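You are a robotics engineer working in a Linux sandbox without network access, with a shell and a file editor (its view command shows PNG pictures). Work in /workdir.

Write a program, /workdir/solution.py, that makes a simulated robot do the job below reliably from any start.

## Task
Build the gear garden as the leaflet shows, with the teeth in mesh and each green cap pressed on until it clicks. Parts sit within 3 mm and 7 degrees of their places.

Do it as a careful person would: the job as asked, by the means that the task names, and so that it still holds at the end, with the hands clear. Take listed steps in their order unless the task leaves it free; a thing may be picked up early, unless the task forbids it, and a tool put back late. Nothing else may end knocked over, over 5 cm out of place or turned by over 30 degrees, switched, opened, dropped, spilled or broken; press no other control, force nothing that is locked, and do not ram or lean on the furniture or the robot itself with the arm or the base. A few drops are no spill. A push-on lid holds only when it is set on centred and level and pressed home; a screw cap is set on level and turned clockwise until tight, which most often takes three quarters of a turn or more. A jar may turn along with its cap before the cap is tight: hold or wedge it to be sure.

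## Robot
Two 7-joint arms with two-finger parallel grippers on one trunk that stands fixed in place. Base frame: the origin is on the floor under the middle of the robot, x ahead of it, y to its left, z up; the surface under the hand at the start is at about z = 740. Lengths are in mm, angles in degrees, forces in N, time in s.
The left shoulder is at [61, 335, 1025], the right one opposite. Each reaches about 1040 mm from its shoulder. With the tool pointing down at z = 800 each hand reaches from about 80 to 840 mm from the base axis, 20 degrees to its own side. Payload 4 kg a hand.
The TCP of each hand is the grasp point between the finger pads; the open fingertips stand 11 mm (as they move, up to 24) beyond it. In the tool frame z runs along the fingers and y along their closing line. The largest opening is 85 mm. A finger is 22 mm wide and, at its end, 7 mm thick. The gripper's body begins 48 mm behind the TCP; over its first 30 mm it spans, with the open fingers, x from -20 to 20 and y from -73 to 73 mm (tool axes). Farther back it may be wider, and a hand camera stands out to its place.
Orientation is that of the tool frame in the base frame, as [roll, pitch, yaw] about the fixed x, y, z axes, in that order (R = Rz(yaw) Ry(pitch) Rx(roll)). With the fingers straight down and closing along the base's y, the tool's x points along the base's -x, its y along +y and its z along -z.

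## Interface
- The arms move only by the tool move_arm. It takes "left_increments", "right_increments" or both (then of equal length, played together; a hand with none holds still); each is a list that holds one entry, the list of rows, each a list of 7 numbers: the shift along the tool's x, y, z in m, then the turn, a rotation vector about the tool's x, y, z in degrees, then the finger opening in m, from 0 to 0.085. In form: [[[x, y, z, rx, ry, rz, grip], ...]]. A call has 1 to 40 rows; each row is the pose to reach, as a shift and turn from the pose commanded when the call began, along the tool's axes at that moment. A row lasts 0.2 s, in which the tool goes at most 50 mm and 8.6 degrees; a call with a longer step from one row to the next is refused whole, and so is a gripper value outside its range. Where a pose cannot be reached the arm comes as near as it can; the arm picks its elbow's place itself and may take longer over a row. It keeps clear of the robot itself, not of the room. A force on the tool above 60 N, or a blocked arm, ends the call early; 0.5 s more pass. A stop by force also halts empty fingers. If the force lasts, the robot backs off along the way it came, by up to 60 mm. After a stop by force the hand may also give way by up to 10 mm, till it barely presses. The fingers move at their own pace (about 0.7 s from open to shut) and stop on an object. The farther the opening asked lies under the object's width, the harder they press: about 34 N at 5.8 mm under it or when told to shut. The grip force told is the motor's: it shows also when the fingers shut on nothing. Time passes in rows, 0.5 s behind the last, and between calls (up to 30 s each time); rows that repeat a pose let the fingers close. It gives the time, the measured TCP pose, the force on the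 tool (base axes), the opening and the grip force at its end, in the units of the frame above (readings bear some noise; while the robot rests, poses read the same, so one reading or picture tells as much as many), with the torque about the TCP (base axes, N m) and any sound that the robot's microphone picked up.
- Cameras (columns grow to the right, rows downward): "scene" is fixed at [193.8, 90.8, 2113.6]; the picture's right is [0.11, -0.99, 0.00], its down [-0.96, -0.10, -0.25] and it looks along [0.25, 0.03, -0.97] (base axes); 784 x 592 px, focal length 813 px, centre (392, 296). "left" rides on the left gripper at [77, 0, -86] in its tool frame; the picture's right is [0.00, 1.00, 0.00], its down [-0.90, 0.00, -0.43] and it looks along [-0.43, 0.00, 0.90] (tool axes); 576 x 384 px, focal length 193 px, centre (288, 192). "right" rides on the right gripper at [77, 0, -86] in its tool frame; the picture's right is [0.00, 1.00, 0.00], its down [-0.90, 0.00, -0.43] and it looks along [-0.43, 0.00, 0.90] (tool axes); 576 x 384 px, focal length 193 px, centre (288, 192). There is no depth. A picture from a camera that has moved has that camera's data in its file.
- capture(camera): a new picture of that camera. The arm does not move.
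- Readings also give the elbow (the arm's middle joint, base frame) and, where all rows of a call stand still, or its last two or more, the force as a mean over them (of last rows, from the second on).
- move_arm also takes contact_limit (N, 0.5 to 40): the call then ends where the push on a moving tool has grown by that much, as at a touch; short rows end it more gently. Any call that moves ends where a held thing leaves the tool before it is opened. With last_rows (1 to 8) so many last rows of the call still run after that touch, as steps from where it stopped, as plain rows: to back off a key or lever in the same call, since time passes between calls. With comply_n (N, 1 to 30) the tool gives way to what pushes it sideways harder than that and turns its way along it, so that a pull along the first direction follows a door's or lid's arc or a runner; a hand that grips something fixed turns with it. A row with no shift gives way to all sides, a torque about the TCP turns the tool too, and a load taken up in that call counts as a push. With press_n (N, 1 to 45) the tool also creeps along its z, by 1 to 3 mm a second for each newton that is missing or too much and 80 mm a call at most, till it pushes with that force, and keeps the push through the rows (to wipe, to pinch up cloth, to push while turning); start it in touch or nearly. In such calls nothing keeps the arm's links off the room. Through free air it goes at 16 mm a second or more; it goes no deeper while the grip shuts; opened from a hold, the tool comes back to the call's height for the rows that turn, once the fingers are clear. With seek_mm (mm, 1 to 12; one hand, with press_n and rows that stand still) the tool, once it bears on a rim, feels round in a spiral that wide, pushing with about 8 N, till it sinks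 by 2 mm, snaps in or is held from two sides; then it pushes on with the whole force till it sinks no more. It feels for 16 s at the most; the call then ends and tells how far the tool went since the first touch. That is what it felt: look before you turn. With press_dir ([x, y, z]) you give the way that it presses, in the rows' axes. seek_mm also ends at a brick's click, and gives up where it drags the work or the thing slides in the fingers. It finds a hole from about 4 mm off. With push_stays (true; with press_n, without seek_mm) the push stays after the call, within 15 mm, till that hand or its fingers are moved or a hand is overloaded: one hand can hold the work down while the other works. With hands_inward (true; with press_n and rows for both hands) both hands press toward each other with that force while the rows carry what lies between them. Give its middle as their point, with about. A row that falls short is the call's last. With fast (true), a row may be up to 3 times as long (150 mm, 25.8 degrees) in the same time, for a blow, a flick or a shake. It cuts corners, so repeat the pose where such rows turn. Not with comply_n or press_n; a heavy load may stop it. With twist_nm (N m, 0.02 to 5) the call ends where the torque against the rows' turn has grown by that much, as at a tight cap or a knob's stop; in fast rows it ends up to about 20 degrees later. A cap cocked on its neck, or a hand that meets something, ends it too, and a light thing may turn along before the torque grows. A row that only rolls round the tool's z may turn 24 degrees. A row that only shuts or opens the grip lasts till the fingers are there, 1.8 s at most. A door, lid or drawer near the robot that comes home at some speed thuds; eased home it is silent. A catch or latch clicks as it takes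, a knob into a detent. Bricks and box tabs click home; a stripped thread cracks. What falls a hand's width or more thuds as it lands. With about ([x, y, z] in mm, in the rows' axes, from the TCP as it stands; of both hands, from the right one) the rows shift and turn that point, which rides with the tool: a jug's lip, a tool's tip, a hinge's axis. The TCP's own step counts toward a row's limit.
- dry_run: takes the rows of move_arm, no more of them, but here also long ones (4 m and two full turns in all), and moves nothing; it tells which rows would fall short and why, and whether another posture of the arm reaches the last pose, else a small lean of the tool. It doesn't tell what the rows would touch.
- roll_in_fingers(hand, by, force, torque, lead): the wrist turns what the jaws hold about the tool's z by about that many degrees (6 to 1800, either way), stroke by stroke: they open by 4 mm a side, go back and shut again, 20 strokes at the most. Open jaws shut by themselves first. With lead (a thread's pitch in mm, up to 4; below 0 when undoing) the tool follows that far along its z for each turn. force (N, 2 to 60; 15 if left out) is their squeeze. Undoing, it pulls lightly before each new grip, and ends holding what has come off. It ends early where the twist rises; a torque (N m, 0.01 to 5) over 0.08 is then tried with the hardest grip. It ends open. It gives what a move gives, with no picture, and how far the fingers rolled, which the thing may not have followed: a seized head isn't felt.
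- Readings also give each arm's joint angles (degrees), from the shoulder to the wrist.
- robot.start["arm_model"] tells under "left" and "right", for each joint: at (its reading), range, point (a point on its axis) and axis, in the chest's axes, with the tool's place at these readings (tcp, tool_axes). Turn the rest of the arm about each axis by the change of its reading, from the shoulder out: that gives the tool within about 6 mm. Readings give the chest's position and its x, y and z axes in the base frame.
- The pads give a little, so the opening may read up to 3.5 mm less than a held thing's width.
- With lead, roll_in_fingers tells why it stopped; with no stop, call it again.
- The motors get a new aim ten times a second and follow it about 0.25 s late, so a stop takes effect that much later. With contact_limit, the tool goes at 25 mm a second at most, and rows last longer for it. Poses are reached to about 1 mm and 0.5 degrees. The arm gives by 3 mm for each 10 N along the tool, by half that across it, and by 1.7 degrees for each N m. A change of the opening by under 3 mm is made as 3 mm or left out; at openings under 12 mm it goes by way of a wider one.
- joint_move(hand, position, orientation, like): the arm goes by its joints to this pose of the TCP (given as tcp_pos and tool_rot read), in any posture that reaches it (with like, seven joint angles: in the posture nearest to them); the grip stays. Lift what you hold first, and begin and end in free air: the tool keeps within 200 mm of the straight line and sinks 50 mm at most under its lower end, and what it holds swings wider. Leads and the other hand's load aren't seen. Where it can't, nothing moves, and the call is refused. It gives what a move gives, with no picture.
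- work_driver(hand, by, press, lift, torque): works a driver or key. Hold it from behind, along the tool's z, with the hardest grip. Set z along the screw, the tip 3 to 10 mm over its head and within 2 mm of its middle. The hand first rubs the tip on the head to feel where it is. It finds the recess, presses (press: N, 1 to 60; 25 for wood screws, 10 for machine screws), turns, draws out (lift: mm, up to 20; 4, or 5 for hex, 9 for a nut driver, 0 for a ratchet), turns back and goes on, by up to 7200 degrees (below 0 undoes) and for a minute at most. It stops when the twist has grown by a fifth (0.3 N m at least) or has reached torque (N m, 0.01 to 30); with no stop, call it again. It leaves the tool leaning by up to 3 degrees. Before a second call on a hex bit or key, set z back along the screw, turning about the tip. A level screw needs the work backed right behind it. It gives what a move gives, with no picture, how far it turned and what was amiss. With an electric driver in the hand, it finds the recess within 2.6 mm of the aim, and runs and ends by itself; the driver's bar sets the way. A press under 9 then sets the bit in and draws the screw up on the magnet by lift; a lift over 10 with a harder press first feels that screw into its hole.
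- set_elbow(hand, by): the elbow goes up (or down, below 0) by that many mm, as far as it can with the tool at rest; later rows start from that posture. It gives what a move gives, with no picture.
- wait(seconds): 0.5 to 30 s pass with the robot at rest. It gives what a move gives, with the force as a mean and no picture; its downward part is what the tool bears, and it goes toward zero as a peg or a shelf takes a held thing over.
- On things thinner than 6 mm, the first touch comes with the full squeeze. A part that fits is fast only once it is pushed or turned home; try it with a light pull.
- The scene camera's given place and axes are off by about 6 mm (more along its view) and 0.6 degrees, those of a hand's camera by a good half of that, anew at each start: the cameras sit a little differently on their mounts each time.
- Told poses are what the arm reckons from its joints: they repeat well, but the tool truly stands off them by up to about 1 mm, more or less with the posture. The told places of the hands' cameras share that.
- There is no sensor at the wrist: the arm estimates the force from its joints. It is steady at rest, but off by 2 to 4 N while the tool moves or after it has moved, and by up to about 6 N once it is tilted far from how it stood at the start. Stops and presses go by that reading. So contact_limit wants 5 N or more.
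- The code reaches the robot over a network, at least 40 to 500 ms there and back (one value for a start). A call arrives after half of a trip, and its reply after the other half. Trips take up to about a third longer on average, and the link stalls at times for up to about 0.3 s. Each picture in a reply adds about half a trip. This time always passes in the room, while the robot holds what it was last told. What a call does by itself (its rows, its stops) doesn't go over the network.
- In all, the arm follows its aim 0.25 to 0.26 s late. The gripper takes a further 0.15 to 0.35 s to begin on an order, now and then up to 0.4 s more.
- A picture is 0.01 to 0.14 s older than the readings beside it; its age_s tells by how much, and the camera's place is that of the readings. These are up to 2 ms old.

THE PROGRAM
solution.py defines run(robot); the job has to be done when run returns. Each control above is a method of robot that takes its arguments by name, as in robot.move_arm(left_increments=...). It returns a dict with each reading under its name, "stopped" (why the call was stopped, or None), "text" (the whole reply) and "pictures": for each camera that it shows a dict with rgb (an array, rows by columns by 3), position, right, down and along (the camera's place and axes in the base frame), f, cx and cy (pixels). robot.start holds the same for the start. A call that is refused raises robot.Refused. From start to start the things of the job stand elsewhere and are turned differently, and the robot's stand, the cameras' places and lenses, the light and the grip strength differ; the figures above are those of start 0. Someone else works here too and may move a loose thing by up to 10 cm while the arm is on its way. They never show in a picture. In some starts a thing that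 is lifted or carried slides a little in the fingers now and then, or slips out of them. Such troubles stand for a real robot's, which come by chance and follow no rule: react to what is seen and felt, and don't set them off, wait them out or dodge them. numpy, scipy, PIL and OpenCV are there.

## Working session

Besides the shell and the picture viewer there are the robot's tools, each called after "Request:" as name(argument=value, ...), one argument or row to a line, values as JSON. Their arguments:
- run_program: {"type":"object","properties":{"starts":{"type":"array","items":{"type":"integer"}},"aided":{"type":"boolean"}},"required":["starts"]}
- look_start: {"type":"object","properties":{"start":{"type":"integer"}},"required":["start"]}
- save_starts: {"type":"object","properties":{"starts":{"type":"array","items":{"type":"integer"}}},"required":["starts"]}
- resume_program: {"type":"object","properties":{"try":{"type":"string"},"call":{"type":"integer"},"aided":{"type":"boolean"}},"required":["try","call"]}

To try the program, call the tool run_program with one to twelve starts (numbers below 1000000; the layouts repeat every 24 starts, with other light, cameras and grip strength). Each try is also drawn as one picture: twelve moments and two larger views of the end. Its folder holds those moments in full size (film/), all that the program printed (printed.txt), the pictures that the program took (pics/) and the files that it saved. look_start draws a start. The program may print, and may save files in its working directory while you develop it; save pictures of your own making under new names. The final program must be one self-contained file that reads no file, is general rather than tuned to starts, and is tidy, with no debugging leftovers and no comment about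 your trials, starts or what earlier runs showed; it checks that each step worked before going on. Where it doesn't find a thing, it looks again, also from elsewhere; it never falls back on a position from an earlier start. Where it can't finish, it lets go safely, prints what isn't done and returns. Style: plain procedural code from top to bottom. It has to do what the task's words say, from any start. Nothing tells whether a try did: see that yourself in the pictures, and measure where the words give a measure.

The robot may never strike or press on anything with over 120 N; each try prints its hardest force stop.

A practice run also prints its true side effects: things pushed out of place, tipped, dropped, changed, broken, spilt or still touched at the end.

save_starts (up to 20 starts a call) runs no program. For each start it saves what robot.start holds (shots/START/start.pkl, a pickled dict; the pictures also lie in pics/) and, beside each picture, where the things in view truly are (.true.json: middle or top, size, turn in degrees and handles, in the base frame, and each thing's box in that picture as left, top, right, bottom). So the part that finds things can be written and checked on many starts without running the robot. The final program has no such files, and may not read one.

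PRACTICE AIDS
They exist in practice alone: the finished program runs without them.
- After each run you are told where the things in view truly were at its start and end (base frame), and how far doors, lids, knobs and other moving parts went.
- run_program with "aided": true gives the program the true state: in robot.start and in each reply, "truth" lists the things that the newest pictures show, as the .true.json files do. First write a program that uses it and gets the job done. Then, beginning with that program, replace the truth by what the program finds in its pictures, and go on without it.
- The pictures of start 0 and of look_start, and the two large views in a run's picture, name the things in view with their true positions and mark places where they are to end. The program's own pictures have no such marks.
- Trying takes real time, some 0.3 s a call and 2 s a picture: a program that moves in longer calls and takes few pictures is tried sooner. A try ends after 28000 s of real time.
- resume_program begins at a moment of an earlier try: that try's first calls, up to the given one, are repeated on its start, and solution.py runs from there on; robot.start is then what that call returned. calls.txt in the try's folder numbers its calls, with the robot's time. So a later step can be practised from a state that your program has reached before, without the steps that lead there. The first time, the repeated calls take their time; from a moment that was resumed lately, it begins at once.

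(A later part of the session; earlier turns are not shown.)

View /workdir/dev/sheet0.png

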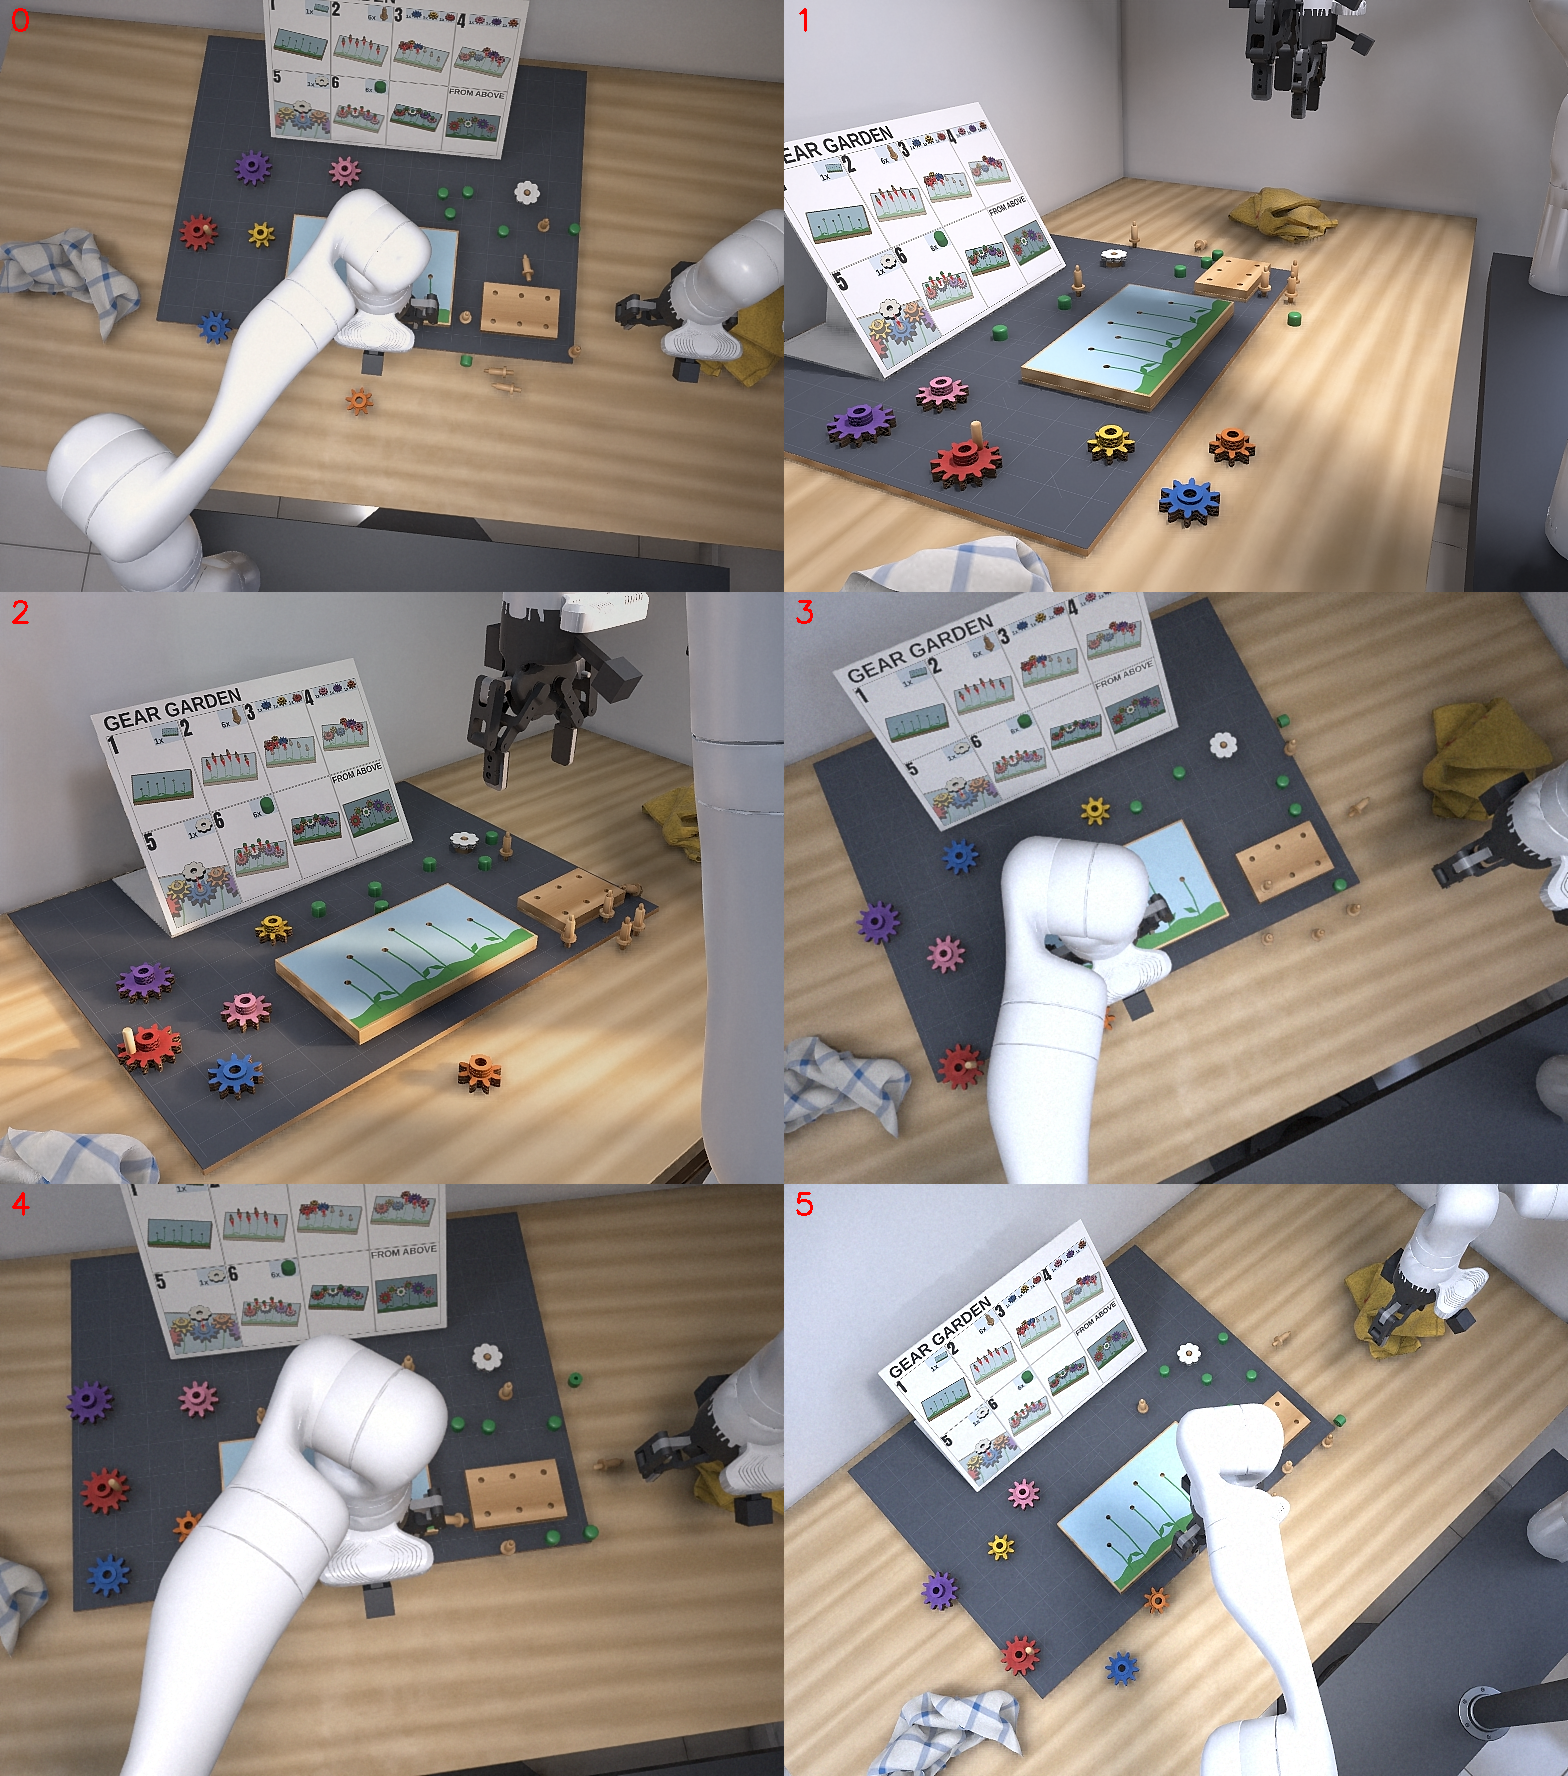

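View /workdir/dev/sheet1.png

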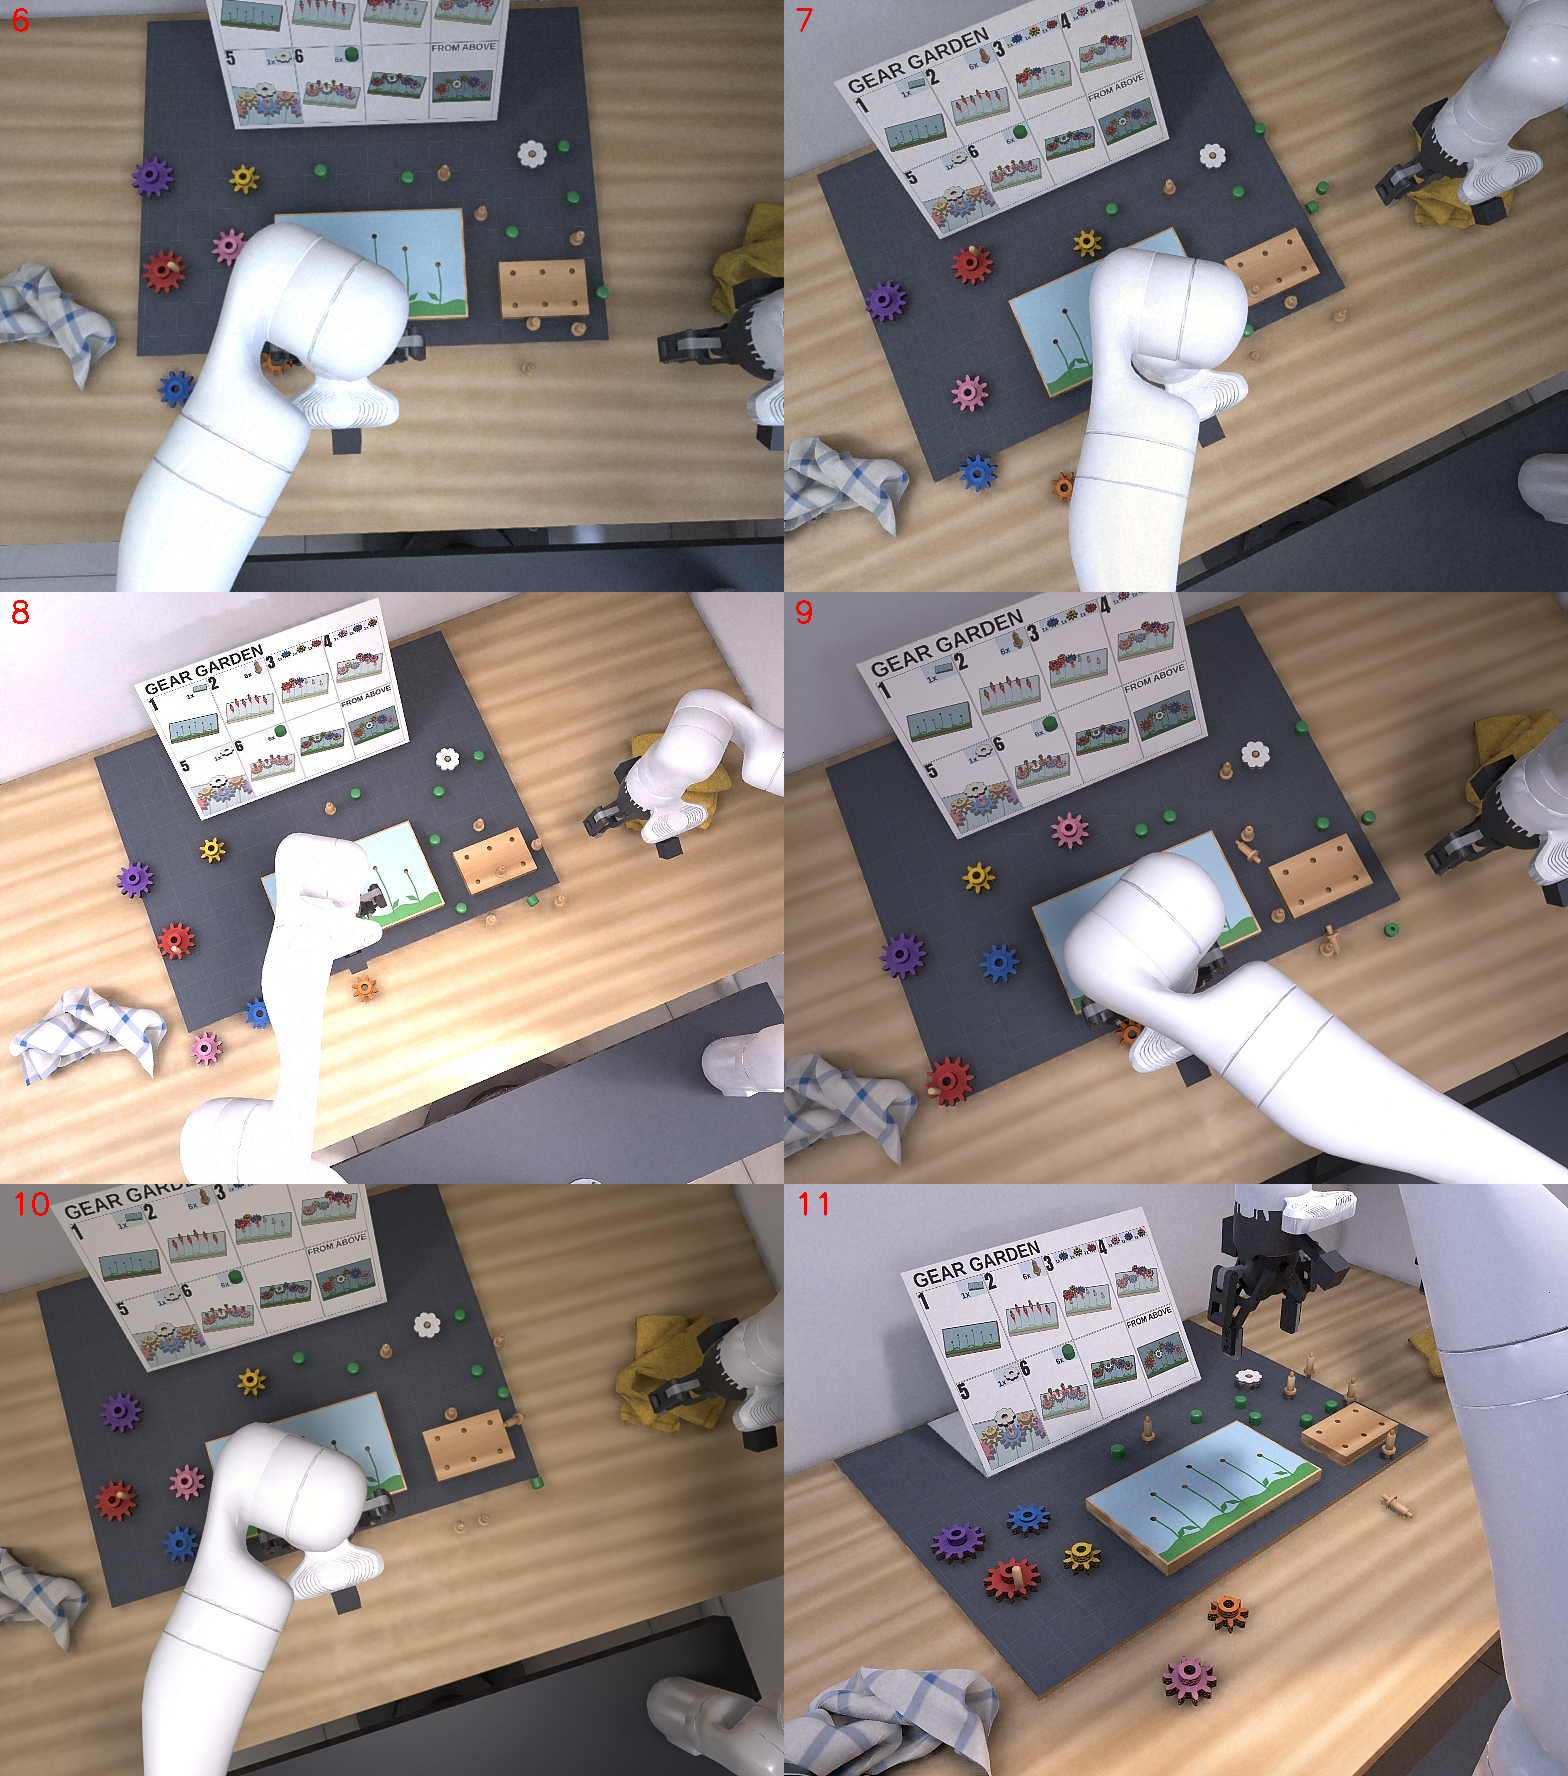

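```bash
cd /workdir; cat > dev/truth.py <<'E'
import json,sys
for s in range(24):
    T={}
    for c in ('scene','left','right'):
        for t in json.load(open(f'shots/{s}/pics/000_{c}.true.json'))['things']:
            T[(t['name'],tuple(t['centre']))]=t
    print('---',s)
    out={}
    for k in sorted(T):
        t=T[k]
        out.setdefault(t['name'],[]).append('%d,%d,%d y%d t%d'%(*t['centre'],t['yaw'],t['tilt']))
    print(' | '.join(n.replace(' gear','').replace('wooden ','').replace('axle cap','cap')+': '+'; '.join(v) for n,v in out.items()))
E
python3 dev/truth.py
```

```text
--- 0
cap: 690,-59,757 y-36 t0; 713,37,757 y-146 t0; 750,53,757 y-85 t0 | blue: 464,420,756 y54 t18 | daisy disc: 763,-95,765 y-90 t0 | orange: 366,160,752 y-141 t0 | pink: 773,232,761 y-117 t0 | purple: 763,398,761 y103 t0 | red: 631,475,770 y-90 t0 | axle: 415,-84,748 y11 t99; 441,-70,748 y175 t99; 485,-193,774 y83 t0; 525,-5,774 y16 t0; 628,-105,757 y54 t100; 704,-128,774 y-110 t0 | yellow: 638,364,761 y35 t0
--- 1
cap: 610,-193,757 y61 t0; 747,96,757 y-80 t0; 773,220,757 y-10 t0 | blue: 412,429,748 y-1 t0 | daisy disc: 763,-95,765 y-90 t0 | orange: 404,332,752 y18 t0 | pink: 738,380,761 y-168 t0 | purple: 776,464,761 y7 t0 | red: 631,475,770 y-90 t0 | axle: 449,-81,765 y-161 t0; 459,-136,765 y-134 t0; 488,-67,774 y-13 t0; 666,-260,748 y46 t100; 749,51,774 y144 t0; 770,-189,774 y-28 t0 | yellow: 515,391,761 y-157 t0
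--- 2
cap: 702,-80,757 y-46 t0; 748,97,757 y-11 t0; 753,-147,757 y-124 t0 | blue: 549,442,757 y153 t0 | daisy disc: 763,-95,765 y-90 t0 | orange: 395,235,752 y-24 t0 | pink: 631,380,761 y-5 t0 | purple: 756,446,761 y94 t0 | red: 645,493,770 y83 t0 | axle: 445,-80,765 y-164 t0; 453,-121,765 y1 t0; 487,-17,774 y179 t0; 492,-103,774 y178 t0; 510,-182,763 y-31 t65; 697,-121,774 y-27 t0 | yellow: 750,267,761 y54 t0
--- 3
cap: 618,-153,757 y85 t0; 754,-11,757 y-171 t0; 766,-209,750 y4 t88 | blue: 775,362,757 y-35 t0 | daisy disc: 763,-95,765 y-90 t0 | orange: 449,267,757 y-108 t13 | pink: 640,439,761 y6 t0 | purple: 731,516,761 y34 t0 | red: 474,481,770 y-103 t0 | axle: 423,-93,765 y25 t0; 434,-161,765 y148 t0; 450,-19,765 y-77 t0; 523,-52,781 y-90 t0; 580,-252,748 y17 t100; 711,-191,774 y-159 t0 | yellow: 752,138,761 y-93 t0
--- 4
cap: 480,-193,757 y-97 t0; 649,-176,757 y-155 t0; 656,-79,757 y-51 t0 | blue: 509,473,757 y-8 t0 | daisy disc: 763,-95,765 y-90 t0 | orange: 561,359,761 y95 t0 | pink: 755,337,761 y152 t0 | purple: 771,495,761 y-82 t0 | red: 631,475,770 y-90 t0 | axle: 472,-72,774 y149 t0; 522,-3,763 y108 t64; 579,-244,748 y-167 t99; 702,-112,774 y-5 t0; 709,244,774 y77 t0; 763,25,774 y151 t0 | yellow: 755,109,761 y61 t0
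--- 5
cap: 628,-74,757 y-1 t0; 651,-153,757 y21 t0; 746,-170,757 y61 t0 | blue: 414,394,748 y-101 t0 | daisy disc: 763,-95,765 y-90 t0 | orange: 457,272,758 y-21 t17 | pink: 765,316,761 y-42 t0 | purple: 730,538,759 y-156 t12 | red: 547,505,770 y-117 t0 | axle: 448,-6,765 y70 t0; 457,-159,765 y86 t0; 471,-65,774 y-32 t0; 523,-97,781 y-90 t0; 670,-256,748 y9 t100; 741,45,774 y102 t0 | yellow: 716,409,761 y164 t0
--- 6
cap: 640,-56,757 y128 t0; 692,-155,757 y46 t0; 734,102,757 y-86 t0 | blue: 416,462,748 y57 t0 | daisy disc: 763,-95,765 y-90 t0 | orange: 453,310,757 y150 t15 | pink: 631,380,761 y-5 t0 | purple: 750,505,761 y171 t0 | red: 596,482,770 y-79 t0 | axle: 428,-68,765 y131 t0; 484,-145,774 y163 t0; 495,-78,774 y11 t0; 624,-154,774 y153 t0; 669,-9,774 y-51 t0; 736,45,774 y-46 t0 | yellow: 741,359,761 y142 t0
--- 7
cap: 473,-15,757 y-85 t0; 615,-210,750 y6 t88; 689,-107,757 y19 t0 | blue: 452,457,754 y-97 t12 | daisy disc: 763,-95,765 y-90 t0 | orange: 375,345,752 y178 t0 | pink: 570,422,761 y-13 t0 | purple: 766,491,761 y149 t0 | red: 763,342,770 y-48 t0 | axle: 430,-6,765 y94 t0; 431,-161,765 y-30 t0; 483,-98,774 y54 t0; 523,-52,781 y-90 t0; 551,-14,774 y-66 t0; 742,-5,774 y-122 t0 | yellow: 715,157,761 y-91 t0
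--- 8
cap: 491,-6,757 y-153 t0; 628,-12,757 y-77 t0; 749,-154,757 y124 t0 | blue: 452,396,754 y-7 t12 | daisy disc: 763,-95,765 y-90 t0 | orange: 424,209,752 y56 t0 | pink: 431,505,752 y127 t0 | purple: 765,524,761 y-153 t0 | red: 629,491,770 y176 t0 | axle: 436,-177,765 y-91 t0; 450,-48,765 y74 t0; 523,-97,781 y-90 t0; 547,-181,774 y51 t0; 621,-97,774 y176 t0; 754,145,774 y-13 t0 | yellow: 764,374,761 y-32 t0
--- 9
cap: 621,-40,757 y-36 t0; 725,215,757 y37 t0; 778,-84,757 y-35 t0 | blue: 623,483,757 y143 t0 | daisy disc: 763,5,765 y-90 t0 | orange: 453,349,757 y-67 t15 | pink: 769,314,761 y123 t0 | purple: 691,607,761 y-168 t0 | red: 497,605,770 y106 t0 | axle: 446,43,765 y-58 t0; 454,27,753 y160 t116; 519,87,774 y-77 t0; 628,82,757 y-104 t100; 650,73,774 y103 t0; 755,59,774 y134 t0 | yellow: 756,466,761 y156 t0
--- 10
cap: 457,-237,750 y90 t90; 730,-6,757 y-21 t0; 766,-204,757 y170 t0 | blue: 533,342,757 y68 t0 | daisy disc: 763,-145,765 y-90 t0 | orange: 411,127,752 y35 t0 | pink: 626,307,761 y-86 t0 | purple: 772,382,761 y110 t0 | red: 631,425,770 y-90 t0 | axle: 425,-93,765 y-60 t0; 426,-134,765 y-115 t0; 565,-231,763 y-163 t65; 606,-136,774 y-117 t0; 703,-254,765 y147 t0; 739,-66,774 y37 t0 | yellow: 758,162,761 y92 t0
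--- 11
cap: 617,-138,757 y93 t0; 726,-38,757 y0 t0; 743,46,757 y85 t0 | blue: 708,383,757 y102 t0 | daisy disc: 763,-95,765 y-90 t0 | orange: 419,294,752 y-126 t0 | pink: 380,391,752 y-136 t0 | purple: 729,475,761 y-22 t0 | red: 626,458,770 y177 t0 | axle: 403,-18,748 y108 t99; 479,-100,774 y-78 t0; 609,-176,774 y48 t0; 689,-118,774 y-5 t0; 712,-194,774 y-73 t0; 744,145,774 y170 t0 | yellow: 599,373,761 y-108 t0
--- 12
cap: 488,-5,757 y-92 t0; 760,-29,757 y-110 t0; 776,138,757 y-41 t0 | blue: 521,497,757 y-30 t0 | daisy disc: 763,-95,765 y-90 t0 | orange: 454,376,758 y88 t15 | pink: 352,495,752 y176 t0 | purple: 726,491,761 y162 t0 | red: 631,475,770 y-90 t0 | axle: 409,-102,748 y-93 t100; 523,-52,781 y-90 t0; 686,-94,774 y166 t0; 686,-28,774 y-111 t0; 703,-250,748 y47 t100; 774,-182,774 y143 t0 | yellow: 759,376,761 y43 t0
--- 13
cap: 686,-92,757 y-58 t0; 686,36,757 y-135 t0; 705,-15,757 y-115 t0 | blue: 455,542,754 y158 t13 | daisy disc: 763,-45,765 y-90 t0 | orange: 450,302,757 y-110 t14 | pink: 751,348,761 y-43 t0 | purple: 669,441,761 y93 t0 | red: 631,525,770 y-90 t0 | axle: 426,-22,765 y123 t0; 445,34,765 y42 t0; 456,-74,765 y86 t0; 534,43,757 y7 t100; 635,-1,774 y-105 t0; 746,20,774 y-23 t0 | yellow: 735,246,761 y166 t0
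--- 14
cap: 631,-84,757 y36 t0; 715,-132,757 y147 t0; 737,-188,757 y156 t0 | blue: 698,360,757 y104 t0 | daisy disc: 763,-95,765 y-90 t0 | orange: 455,261,758 y128 t16 | pink: 756,187,761 y-155 t0 | purple: 762,507,761 y-97 t0 | red: 658,505,770 y-79 t0 | axle: 426,-43,765 y-112 t0; 444,-202,765 y-101 t0; 445,-167,765 y-174 t0; 459,-17,754 y56 t118; 608,-200,765 y-163 t0; 728,6,774 y-45 t0 | yellow: 587,368,761 y175 t0
--- 15
cap: 621,-175,757 y105 t0; 693,-101,757 y-117 t0; 779,178,757 y42 t0 | blue: 441,468,752 y-20 t10 | daisy disc: 763,-95,765 y-90 t0 | orange: 423,199,752 y-135 t0 | pink: 609,381,761 y133 t0 | purple: 750,511,761 y-102 t0 | red: 631,475,770 y-90 t0 | axle: 449,-53,765 y33 t0; 458,-167,765 y-155 t0; 523,-97,781 y-90 t0; 613,-79,774 y6 t0; 622,-28,774 y39 t0; 661,-188,774 y139 t0 | yellow: 708,399,761 y15 t0
--- 16
cap: 646,-154,757 y-133 t0; 704,73,757 y102 t0; 753,224,757 y41 t0 | blue: 632,367,757 y-124 t0 | daisy disc: 763,-95,765 y-90 t0 | orange: 433,181,752 y-92 t0 | pink: 769,163,761 y-85 t0 | purple: 736,333,761 y164 t0 | red: 612,475,770 y-170 t0 | axle: 446,-43,765 y9 t0; 480,-90,774 y178 t0; 636,-4,774 y2 t0; 713,17,774 y114 t0; 746,-261,748 y-136 t100; 771,-157,774 y-12 t0 | yellow: 456,466,758 y-103 t17
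--- 17
cap: 358,-137,748 y23 t0; 710,42,757 y-79 t0; 730,163,757 y30 t0 | blue: 756,289,757 y-48 t0 | daisy disc: 763,-95,765 y-90 t0 | orange: 527,365,761 y-149 t0 | pink: 623,412,761 y-92 t0 | purple: 494,447,761 y-90 t0 | red: 607,509,770 y88 t0 | axle: 456,-109,765 y13 t0; 495,-24,774 y25 t0; 525,-259,748 y10 t100; 600,-250,748 y177 t100; 629,-108,757 y91 t100; 758,79,774 y-140 t0 | yellow: 729,380,761 y-73 t0
--- 18
cap: 541,-210,750 y-33 t90; 701,-209,748 y-128 t0; 702,-58,757 y158 t0 | blue: 409,467,748 y170 t0 | daisy disc: 763,-95,765 y-90 t0 | orange: 457,370,758 y174 t17 | pink: 631,380,761 y-5 t0 | purple: 763,532,760 y109 t14 | red: 606,492,770 y-130 t0 | axle: 443,-109,765 y71 t0; 474,-35,774 y-19 t0; 624,-154,774 y-58 t0; 730,51,774 y121 t0; 739,130,774 y102 t0; 777,-1,774 y-46 t0 | yellow: 752,438,761 y-15 t0
--- 19
cap: 456,-241,750 y-82 t88; 647,-196,757 y-48 t0; 700,-108,757 y139 t0 | blue: 448,392,753 y11 t11 | daisy disc: 763,-145,765 y-90 t0 | orange: 395,290,752 y-44 t0 | pink: 747,215,761 y-43 t0 | purple: 732,465,761 y-125 t0 | red: 580,308,770 y93 t0 | axle: 426,-56,765 y-103 t0; 444,-140,748 y-179 t100; 465,-145,754 y-70 t118; 583,-54,763 y-177 t66; 743,-82,774 y0 t0; 774,17,774 y-21 t0 | yellow: 671,324,761 y13 t0
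--- 20
cap: 674,-222,757 y1 t0; 721,32,757 y9 t0; 770,-43,757 y148 t0 | blue: 642,361,757 y-87 t0 | daisy disc: 763,-145,765 y-90 t0 | orange: 492,316,761 y-47 t0 | pink: 748,164,761 y124 t0 | purple: 766,455,761 y97 t0 | red: 627,452,770 y-15 t0 | axle: 438,-105,765 y-15 t0; 443,-241,765 y36 t0; 488,-191,774 y108 t0; 523,-102,781 y-90 t0; 715,-217,774 y29 t0; 721,-55,774 y16 t0 | yellow: 482,420,761 y-102 t0
--- 21
cap: 654,-50,757 y90 t0; 690,-107,757 y-62 t0; 740,5,757 y58 t0 | blue: 451,408,754 y-106 t12 | daisy disc: 763,-95,765 y-90 t0 | orange: 420,316,752 y-59 t0 | pink: 631,380,761 y-5 t0 | purple: 727,507,761 y-102 t0 | red: 631,475,770 y-90 t0 | axle: 409,-74,748 y-135 t100; 452,-18,765 y-38 t0; 527,-21,774 y29 t0; 686,-254,748 y3 t100; 718,141,774 y-112 t0; 739,76,774 y-41 t0 | yellow: 747,291,761 y-139 t0
--- 22
cap: 572,-191,757 y-171 t0; 753,162,757 y-37 t0; 768,99,757 y143 t0 | blue: 738,228,757 y-67 t0 | daisy disc: 763,-95,765 y-90 t0 | orange: 484,378,761 y164 t0 | pink: 428,465,752 y-146 t0 | purple: 714,414,761 y-90 t0 | red: 704,524,770 y-123 t0 | axle: 419,-95,748 y-95 t100; 459,-22,765 y-99 t0; 601,-140,774 y139 t0; 703,1,774 y6 t0; 716,-194,774 y-35 t0; 770,-200,765 y52 t0 | yellow: 763,328,761 y68 t0
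--- 23
cap: 388,-4,748 y-16 t0; 692,-31,757 y21 t0; 767,165,757 y-62 t0 | blue: 401,397,748 y-69 t0 | daisy disc: 763,-95,765 y-90 t0 | orange: 456,224,758 y6 t17 | pink: 775,300,761 y-68 t0 | purple: 740,538,759 y118 t12 | red: 602,484,770 y149 t0 | axle: 426,-97,765 y128 t0; 453,-198,765 y64 t0; 523,-97,781 y-90 t0; 540,-203,765 y-2 t0; 545,-15,774 y102 t0; 605,-184,774 y-62 t0 | yellow: 707,419,761 y-98 t0
```

```bash
cd /workdir; cat > dev/crop.py <<'E'
import sys,cv2
a=sys.argv
im=cv2.imread(a[1]); x0,y0,x1,y1,k=map(int,a[2:7])
cv2.imwrite(a[7] if len(a)>7 else 'dev/crop.png',cv2.resize(im[y0:y1,x0:x1],None,fx=k,fy=k,interpolation=cv2.INTER_CUBIC))
E
python3 dev/crop.py shots/2/pics/000_scene.png 80 50 430 360 4 dev/c1.png; python3 dev/crop.py shots/1/pics/000_scene.png 0 200 560 560 3 dev/c2.png
```

```text
(no output)
```

View /workdir/dev/c1.png

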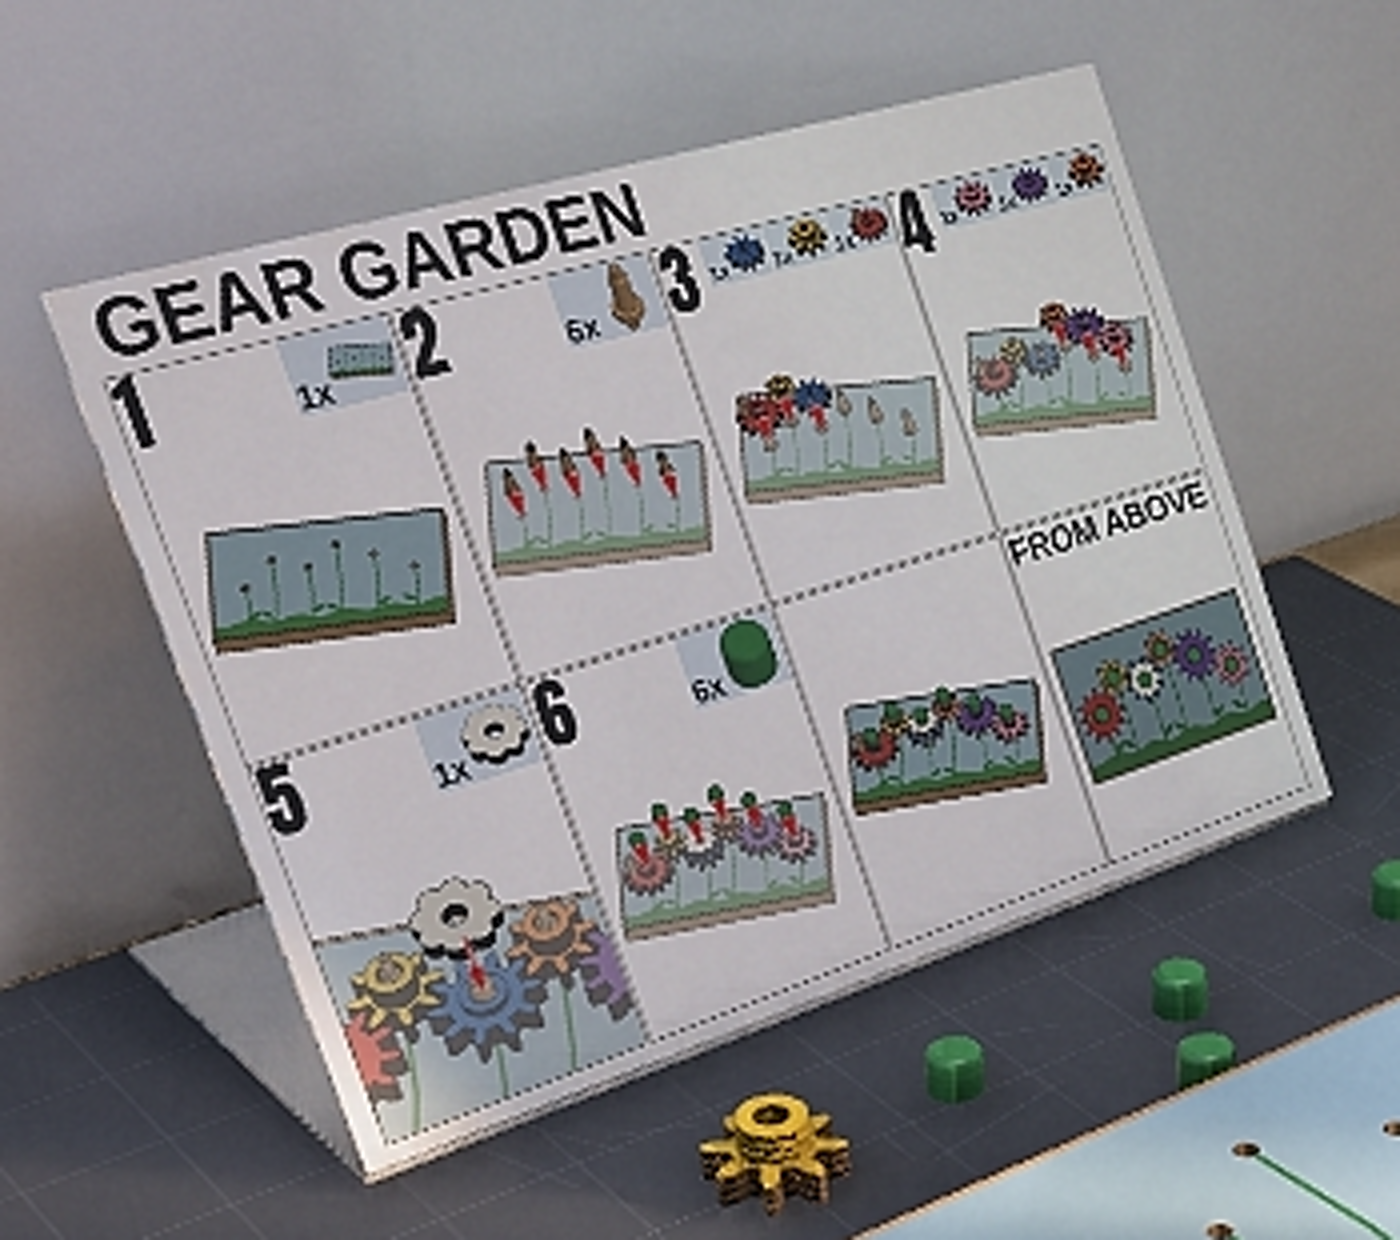

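View /workdir/dev/c2.png

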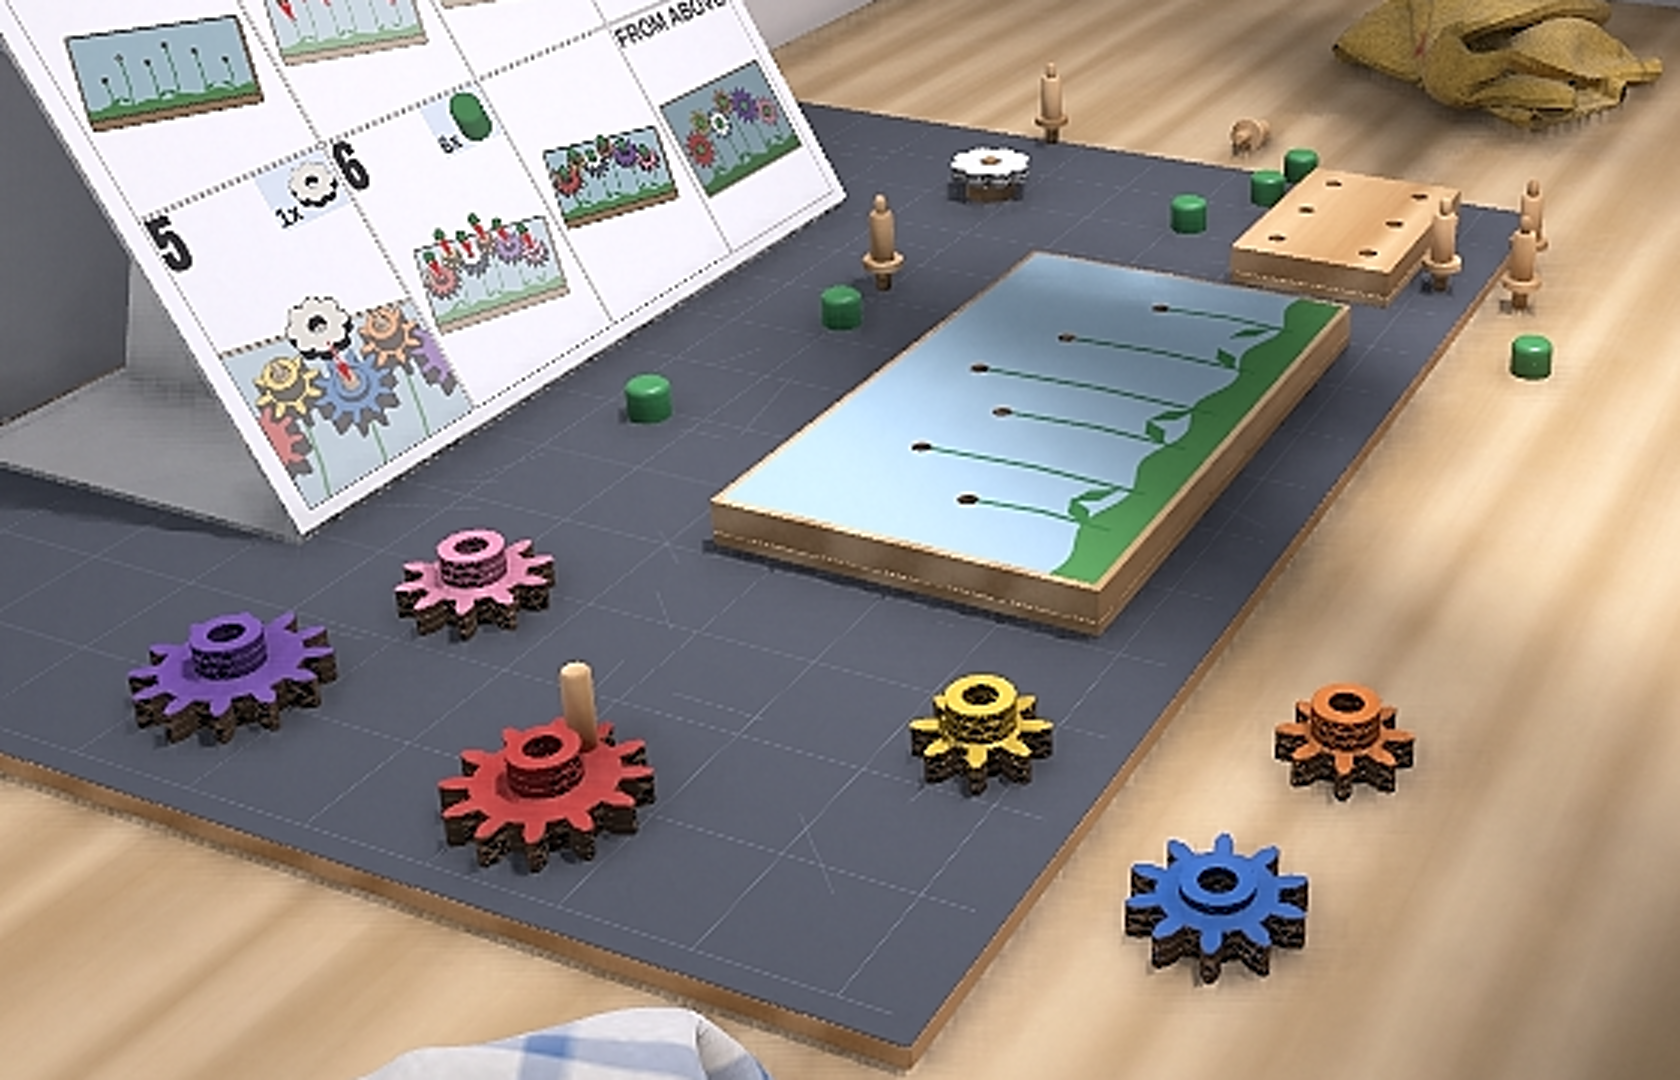

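```bash
cd /workdir; cat > dev/lib0.py <<'E'
import numpy as np, cv2, pickle, time
from scipy.spatial.transform import Rotation as Rot
S = {}
def rpy(a): return Rot.from_euler('xyz', a, degrees=True).as_matrix()
def note(r):
    S['r'] = r
    return r
def pose(h):
    r = S['r']
    return np.array(r[h+'_tcp_pos'], float), rpy(r[h+'_tool_rot'])
def down(yaw=0, pitch=0):
    return rpy([0,0,yaw]) @ rpy([0,pitch,0]) @ rpy([180,0,180])
def rows_to(h, p, R, grip, step=40, turn=8, hold=1):
    p0, R0 = pose(h)
    d = R0.T @ (np.array(p, float)-p0); rv = Rot.from_matrix(R0.T @ R).as_rotvec(degrees=True)
    n = int(max(1, np.ceil(np.linalg.norm(d)/step), np.ceil(np.linalg.norm(rv)/turn)))
    ts = [min(1,(i+1)/n) for i in range(n+hold)]
    return [[*(d*t/1000), *(rv*t), grip/1000] for t in ts]
def go(h, p, R=None, grip=None, step=40, hold=1, **kw):
    if R is None: R = pose(h)[1]
    if grip is None: grip = S.get(h+'g', 85)
    S[h+'g'] = grip
    rows = [[float(v) for v in r] for r in rows_to(h, p, R, grip, step, hold=hold)]
    t=time.time()
    r = note(S['robot'].move_arm(**{h+'_increments': [rows]}, **kw))
    print('go', h, np.round(p,1), '->', r[h+'_tcp_pos'], r[h+'_tool_rot'], 'F', r[h+'_force'], 'gap', r[h+'_finger_gap'], r[h+'_gripper_force'], 'stop', r['stopped'], 't', r['time'], list(r.get('pictures',{})), round(time.time()-t,1))
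    return r
def snap(cam, name):
    t=time.time()
    r = S['robot'].capture(camera=cam)
    pic = r['pictures'][cam]
    pickle.dump(dict(pic=pic, r={k:v for k,v in S['r'].items() if k!='pictures'}, truth=r.get('truth')), open(name+'.pkl','wb'))
    print('snap', name, round(time.time()-t,1))
    return pic
E
cat > dev/e1.py <<'E'
def run(robot):
    S['robot']=robot; note(robot.start)
    r=go('left',[560,140,900],down())
    print(r['text']); print(r.keys())
    snap('left','board1')
    go('left',[600,140,830],down()); snap('left','board2')
    go('left',[610,364,810],down()); snap('left','yellow')
    go('left',[600,475,820],down()); snap('left','red')
    go('left',[440,420,810],down()); snap('left','blue')
    go('left',[440,420,1000],down())
    go('right',[430,-77,900],down());
    go('right',[400,-77,790],down()); snap('right','lying')
    go('right',[500,-77,900],down());
    go('right',[730,-95,830],down()); snap('right','daisy')
    r=robot.capture(camera='scene'); print(r['text'], r.keys()); print(r.get('truth'))
E
cat dev/lib0.py dev/e1.py > solution.py
```

```text
(no output)
```

Request:
run_program(
  starts=[0],
  aided=true,
)

```text
start 0: the program ran to its end; ended at 18 s after 18 calls; force stops 0; side effects: none; picture: runs/004_start0/film.png
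truly, at the start (base frame, mm): wooden axle middle [415.0, -84.0, 748.0], turned 11.0 degrees; red gear middle [631.0, 475.0, 770.0], turned -90.0 degrees; wooden axle middle [441.0, -70.0, 748.0], turned 175.0 degrees; yellow gear middle [638.0, 364.0, 761.0], turned 35.0 degrees; wooden axle middle [525.0, -5.0, 774.0], turned 16.0 degrees; blue gear middle [464.0, 420.0, 756.0], turned 54.0 degrees; wooden axle middle [704.0, -128.0, 774.0], turned -110.0 degrees; orange gear middle [366.0, 160.0, 752.0], turned -141.0 degrees; wooden axle middle [485.0, -193.0, 774.0], turned 83.0 degrees; purple gear middle [763.0, 398.0, 761.0], turned 103.0 degrees; wooden axle middle [628.0, -105.0, 757.0], turned 54.0 degrees; pink gear middle [773.0, 232.0, 761.0], turned -117.0 degrees; daisy disc middle [763.0, -95.0, 765.0], turned -90.0 degrees; axle cap middle [713.0, 37.0, 757.0], turned -146.0 degrees; axle cap middle [690.0, -59.0, 757.0], turned -36.0 degrees; axle cap middle [750.0, 53.0, 757.0], turned -85.0 degrees
truly, at the end (base frame, mm): wooden axle middle [415.0, -84.0, 748.0], turned 11.0 degrees; red gear middle [631.0, 475.0, 770.0], turned -90.0 degrees; wooden axle middle [441.0, -70.0, 748.0], turned 175.0 degrees; yellow gear middle [638.0, 364.0, 761.0], turned 35.0 degrees; wooden axle middle [525.0, -5.0, 774.0], turned 16.0 degrees; blue gear middle [464.0, 420.0, 756.0], turned 54.0 degrees; wooden axle middle [704.0, -128.0, 774.0], turned -110.0 degrees; orange gear middle [366.0, 160.0, 752.0], turned -141.0 degrees; wooden axle middle [485.0, -193.0, 774.0], turned 83.0 degrees; purple gear middle [763.0, 398.0, 761.0], turned 103.0 degrees; wooden axle middle [628.0, -105.0, 757.0], turned 54.0 degrees; pink gear middle [773.0, 232.0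, 761.0], turned -117.0 degrees; daisy disc middle [763.0, -95.0, 765.0], turned -90.0 degrees; axle cap middle [713.0, 37.0, 757.0], turned -146.0 degrees; axle cap middle [690.0, -59.0, 757.0], turned -36.0 degrees; axle cap middle [750.0, 53.0, 757.0], turned -85.0 degrees
 -0.2, -1.0] gap 85.1 0.0 stop None t 15.6 [] 1.0
go right [730 -95 830] -> [730.0, -94.9, 828.8] [-180.0, -0.2, 180.0] F [0.2, -0.5, 0.5] gap 85.1 0.1 stop None t 17.9 [] 1.4
snap daisy 0.5
taken dict_keys(['stopped', 'text', 'taken', 'truth', 'pictures'])
[{'name': 'wooden axle', 'centre': [415.0, -84.0, 748.0], 'size': [20.0, 20.0, 50.0], 'yaw': 11.0, 'tilt': 99, 'foot_top_z': [731.0, 766.0]}, {'name': 'red gear', 'centre': [631.0, 475.0, 770.0], 'size': [68.0, 68.0, 42.0], 'yaw': -90.0, 'tilt': 0, 'foot_top_z': [749.0, 791.0]}, {'name': 'wooden axle', 'centre': [441.0, -70.0, 748.0], 'size': [20.0, 20.0, 50.0], 'yaw': 175.0, 'tilt': 99, 'foot_top_z': [731.0, 766.0]}, {'name': 'yellow gear', 'centre': [638.0, 364.0, 761.0], 'size': [48.0, 48.0, 24.0], 'yaw': 35.0, 'tilt': 0, 'foot_top_z': [749.0, 773.0]}, {'name': 'wooden axle', 'centre': [525.0, -5.0, 774.0], 'size': [20.0, 20.0, 50.0], 'yaw': 16.0, 'tilt': 0, 'foot_top_z': [749.0, 799.0]}, {'name': 'blue gear', 'centre': [464.0, 420.0, 756.0], 'size': [58.0, 56.0, 16.0], 'yaw': 54.0, 'tilt': 18, 'foot_top_z': [736.0, 776.0]}, {'name': 'wooden axle', 'centre': [704.0, -128.0, 774.0], 'size': [20.0, 20.0, 50.0], 'yaw': -110.0, 'tilt': 0, 'foot_top_z': [749.0, 799.0]}, {'name': 'orange gear', 'centre': [366.0, 160.0, 752.0], 'size': [48.0, 48.0, 24.0], 'yaw': -141.0, 'tilt': 0, 'foot_top_z': [740.0, 764.0]}, {'name': 'wooden axle', 'centre': [485.0, -193.0, 774.0], 'size': [20.0, 20.0, 50.0], 'yaw': 83.0, 'tilt': 0, 'foot_top_z': [749.0, 799.0]},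 {'name': 'purple gear', 'centre': [763.0, 398.0, 761.0], 'size': [68.0, 68.0, 24.0], 'yaw': 103.0, 'tilt': 0, 'foot_top_z': [749.0, 773.0]}, {'name': 'wooden axle', 'centre': [628.0, -105.0, 757.0], 'size': [20.0, 20.0, 50.0], 'yaw': 54.0, 'tilt': 100, 'foot_top_z': [742.0, 773.0]}, {'name': 'pink gear', 'centre': [773.0, 232.0, 761.0], 'size': [58.0, 56.0, 24.0], 'yaw': -117.0, 'tilt': 0, 'foot_top_z': [749.0, 773.0]}, {'name': 'daisy disc', 'centre': [763.0, -95.0, 765.0], 'size': [44.0, 44.0, 8.0], 'yaw': -90.0, 'tilt': 0, 'foot_top_z': [761.0, 769.0]}, {'name': 'axle cap', 'centre': [713.0, 37.0, 757.0], 'size': [20.0, 20.0, 17.0], 'yaw': -146.0, 'tilt': 0, 'foot_top_z': [749.0, 766.0]}, {'name': 'axle cap', 'centre': [690.0, -59.0, 757.0], 'size': [20.0, 20.0, 17.0], 'yaw': -36.0, 'tilt': 0, 'foot_top_z': [749.0, 766.0]}, {'name': 'axle cap', 'centre': [750.0, 53.0, 757.0], 'size': [20.0, 20.0, 17.0], 'yaw': -85.0, 'tilt': 0, 'foot_top_z': [749.0, 766.0]}]
```

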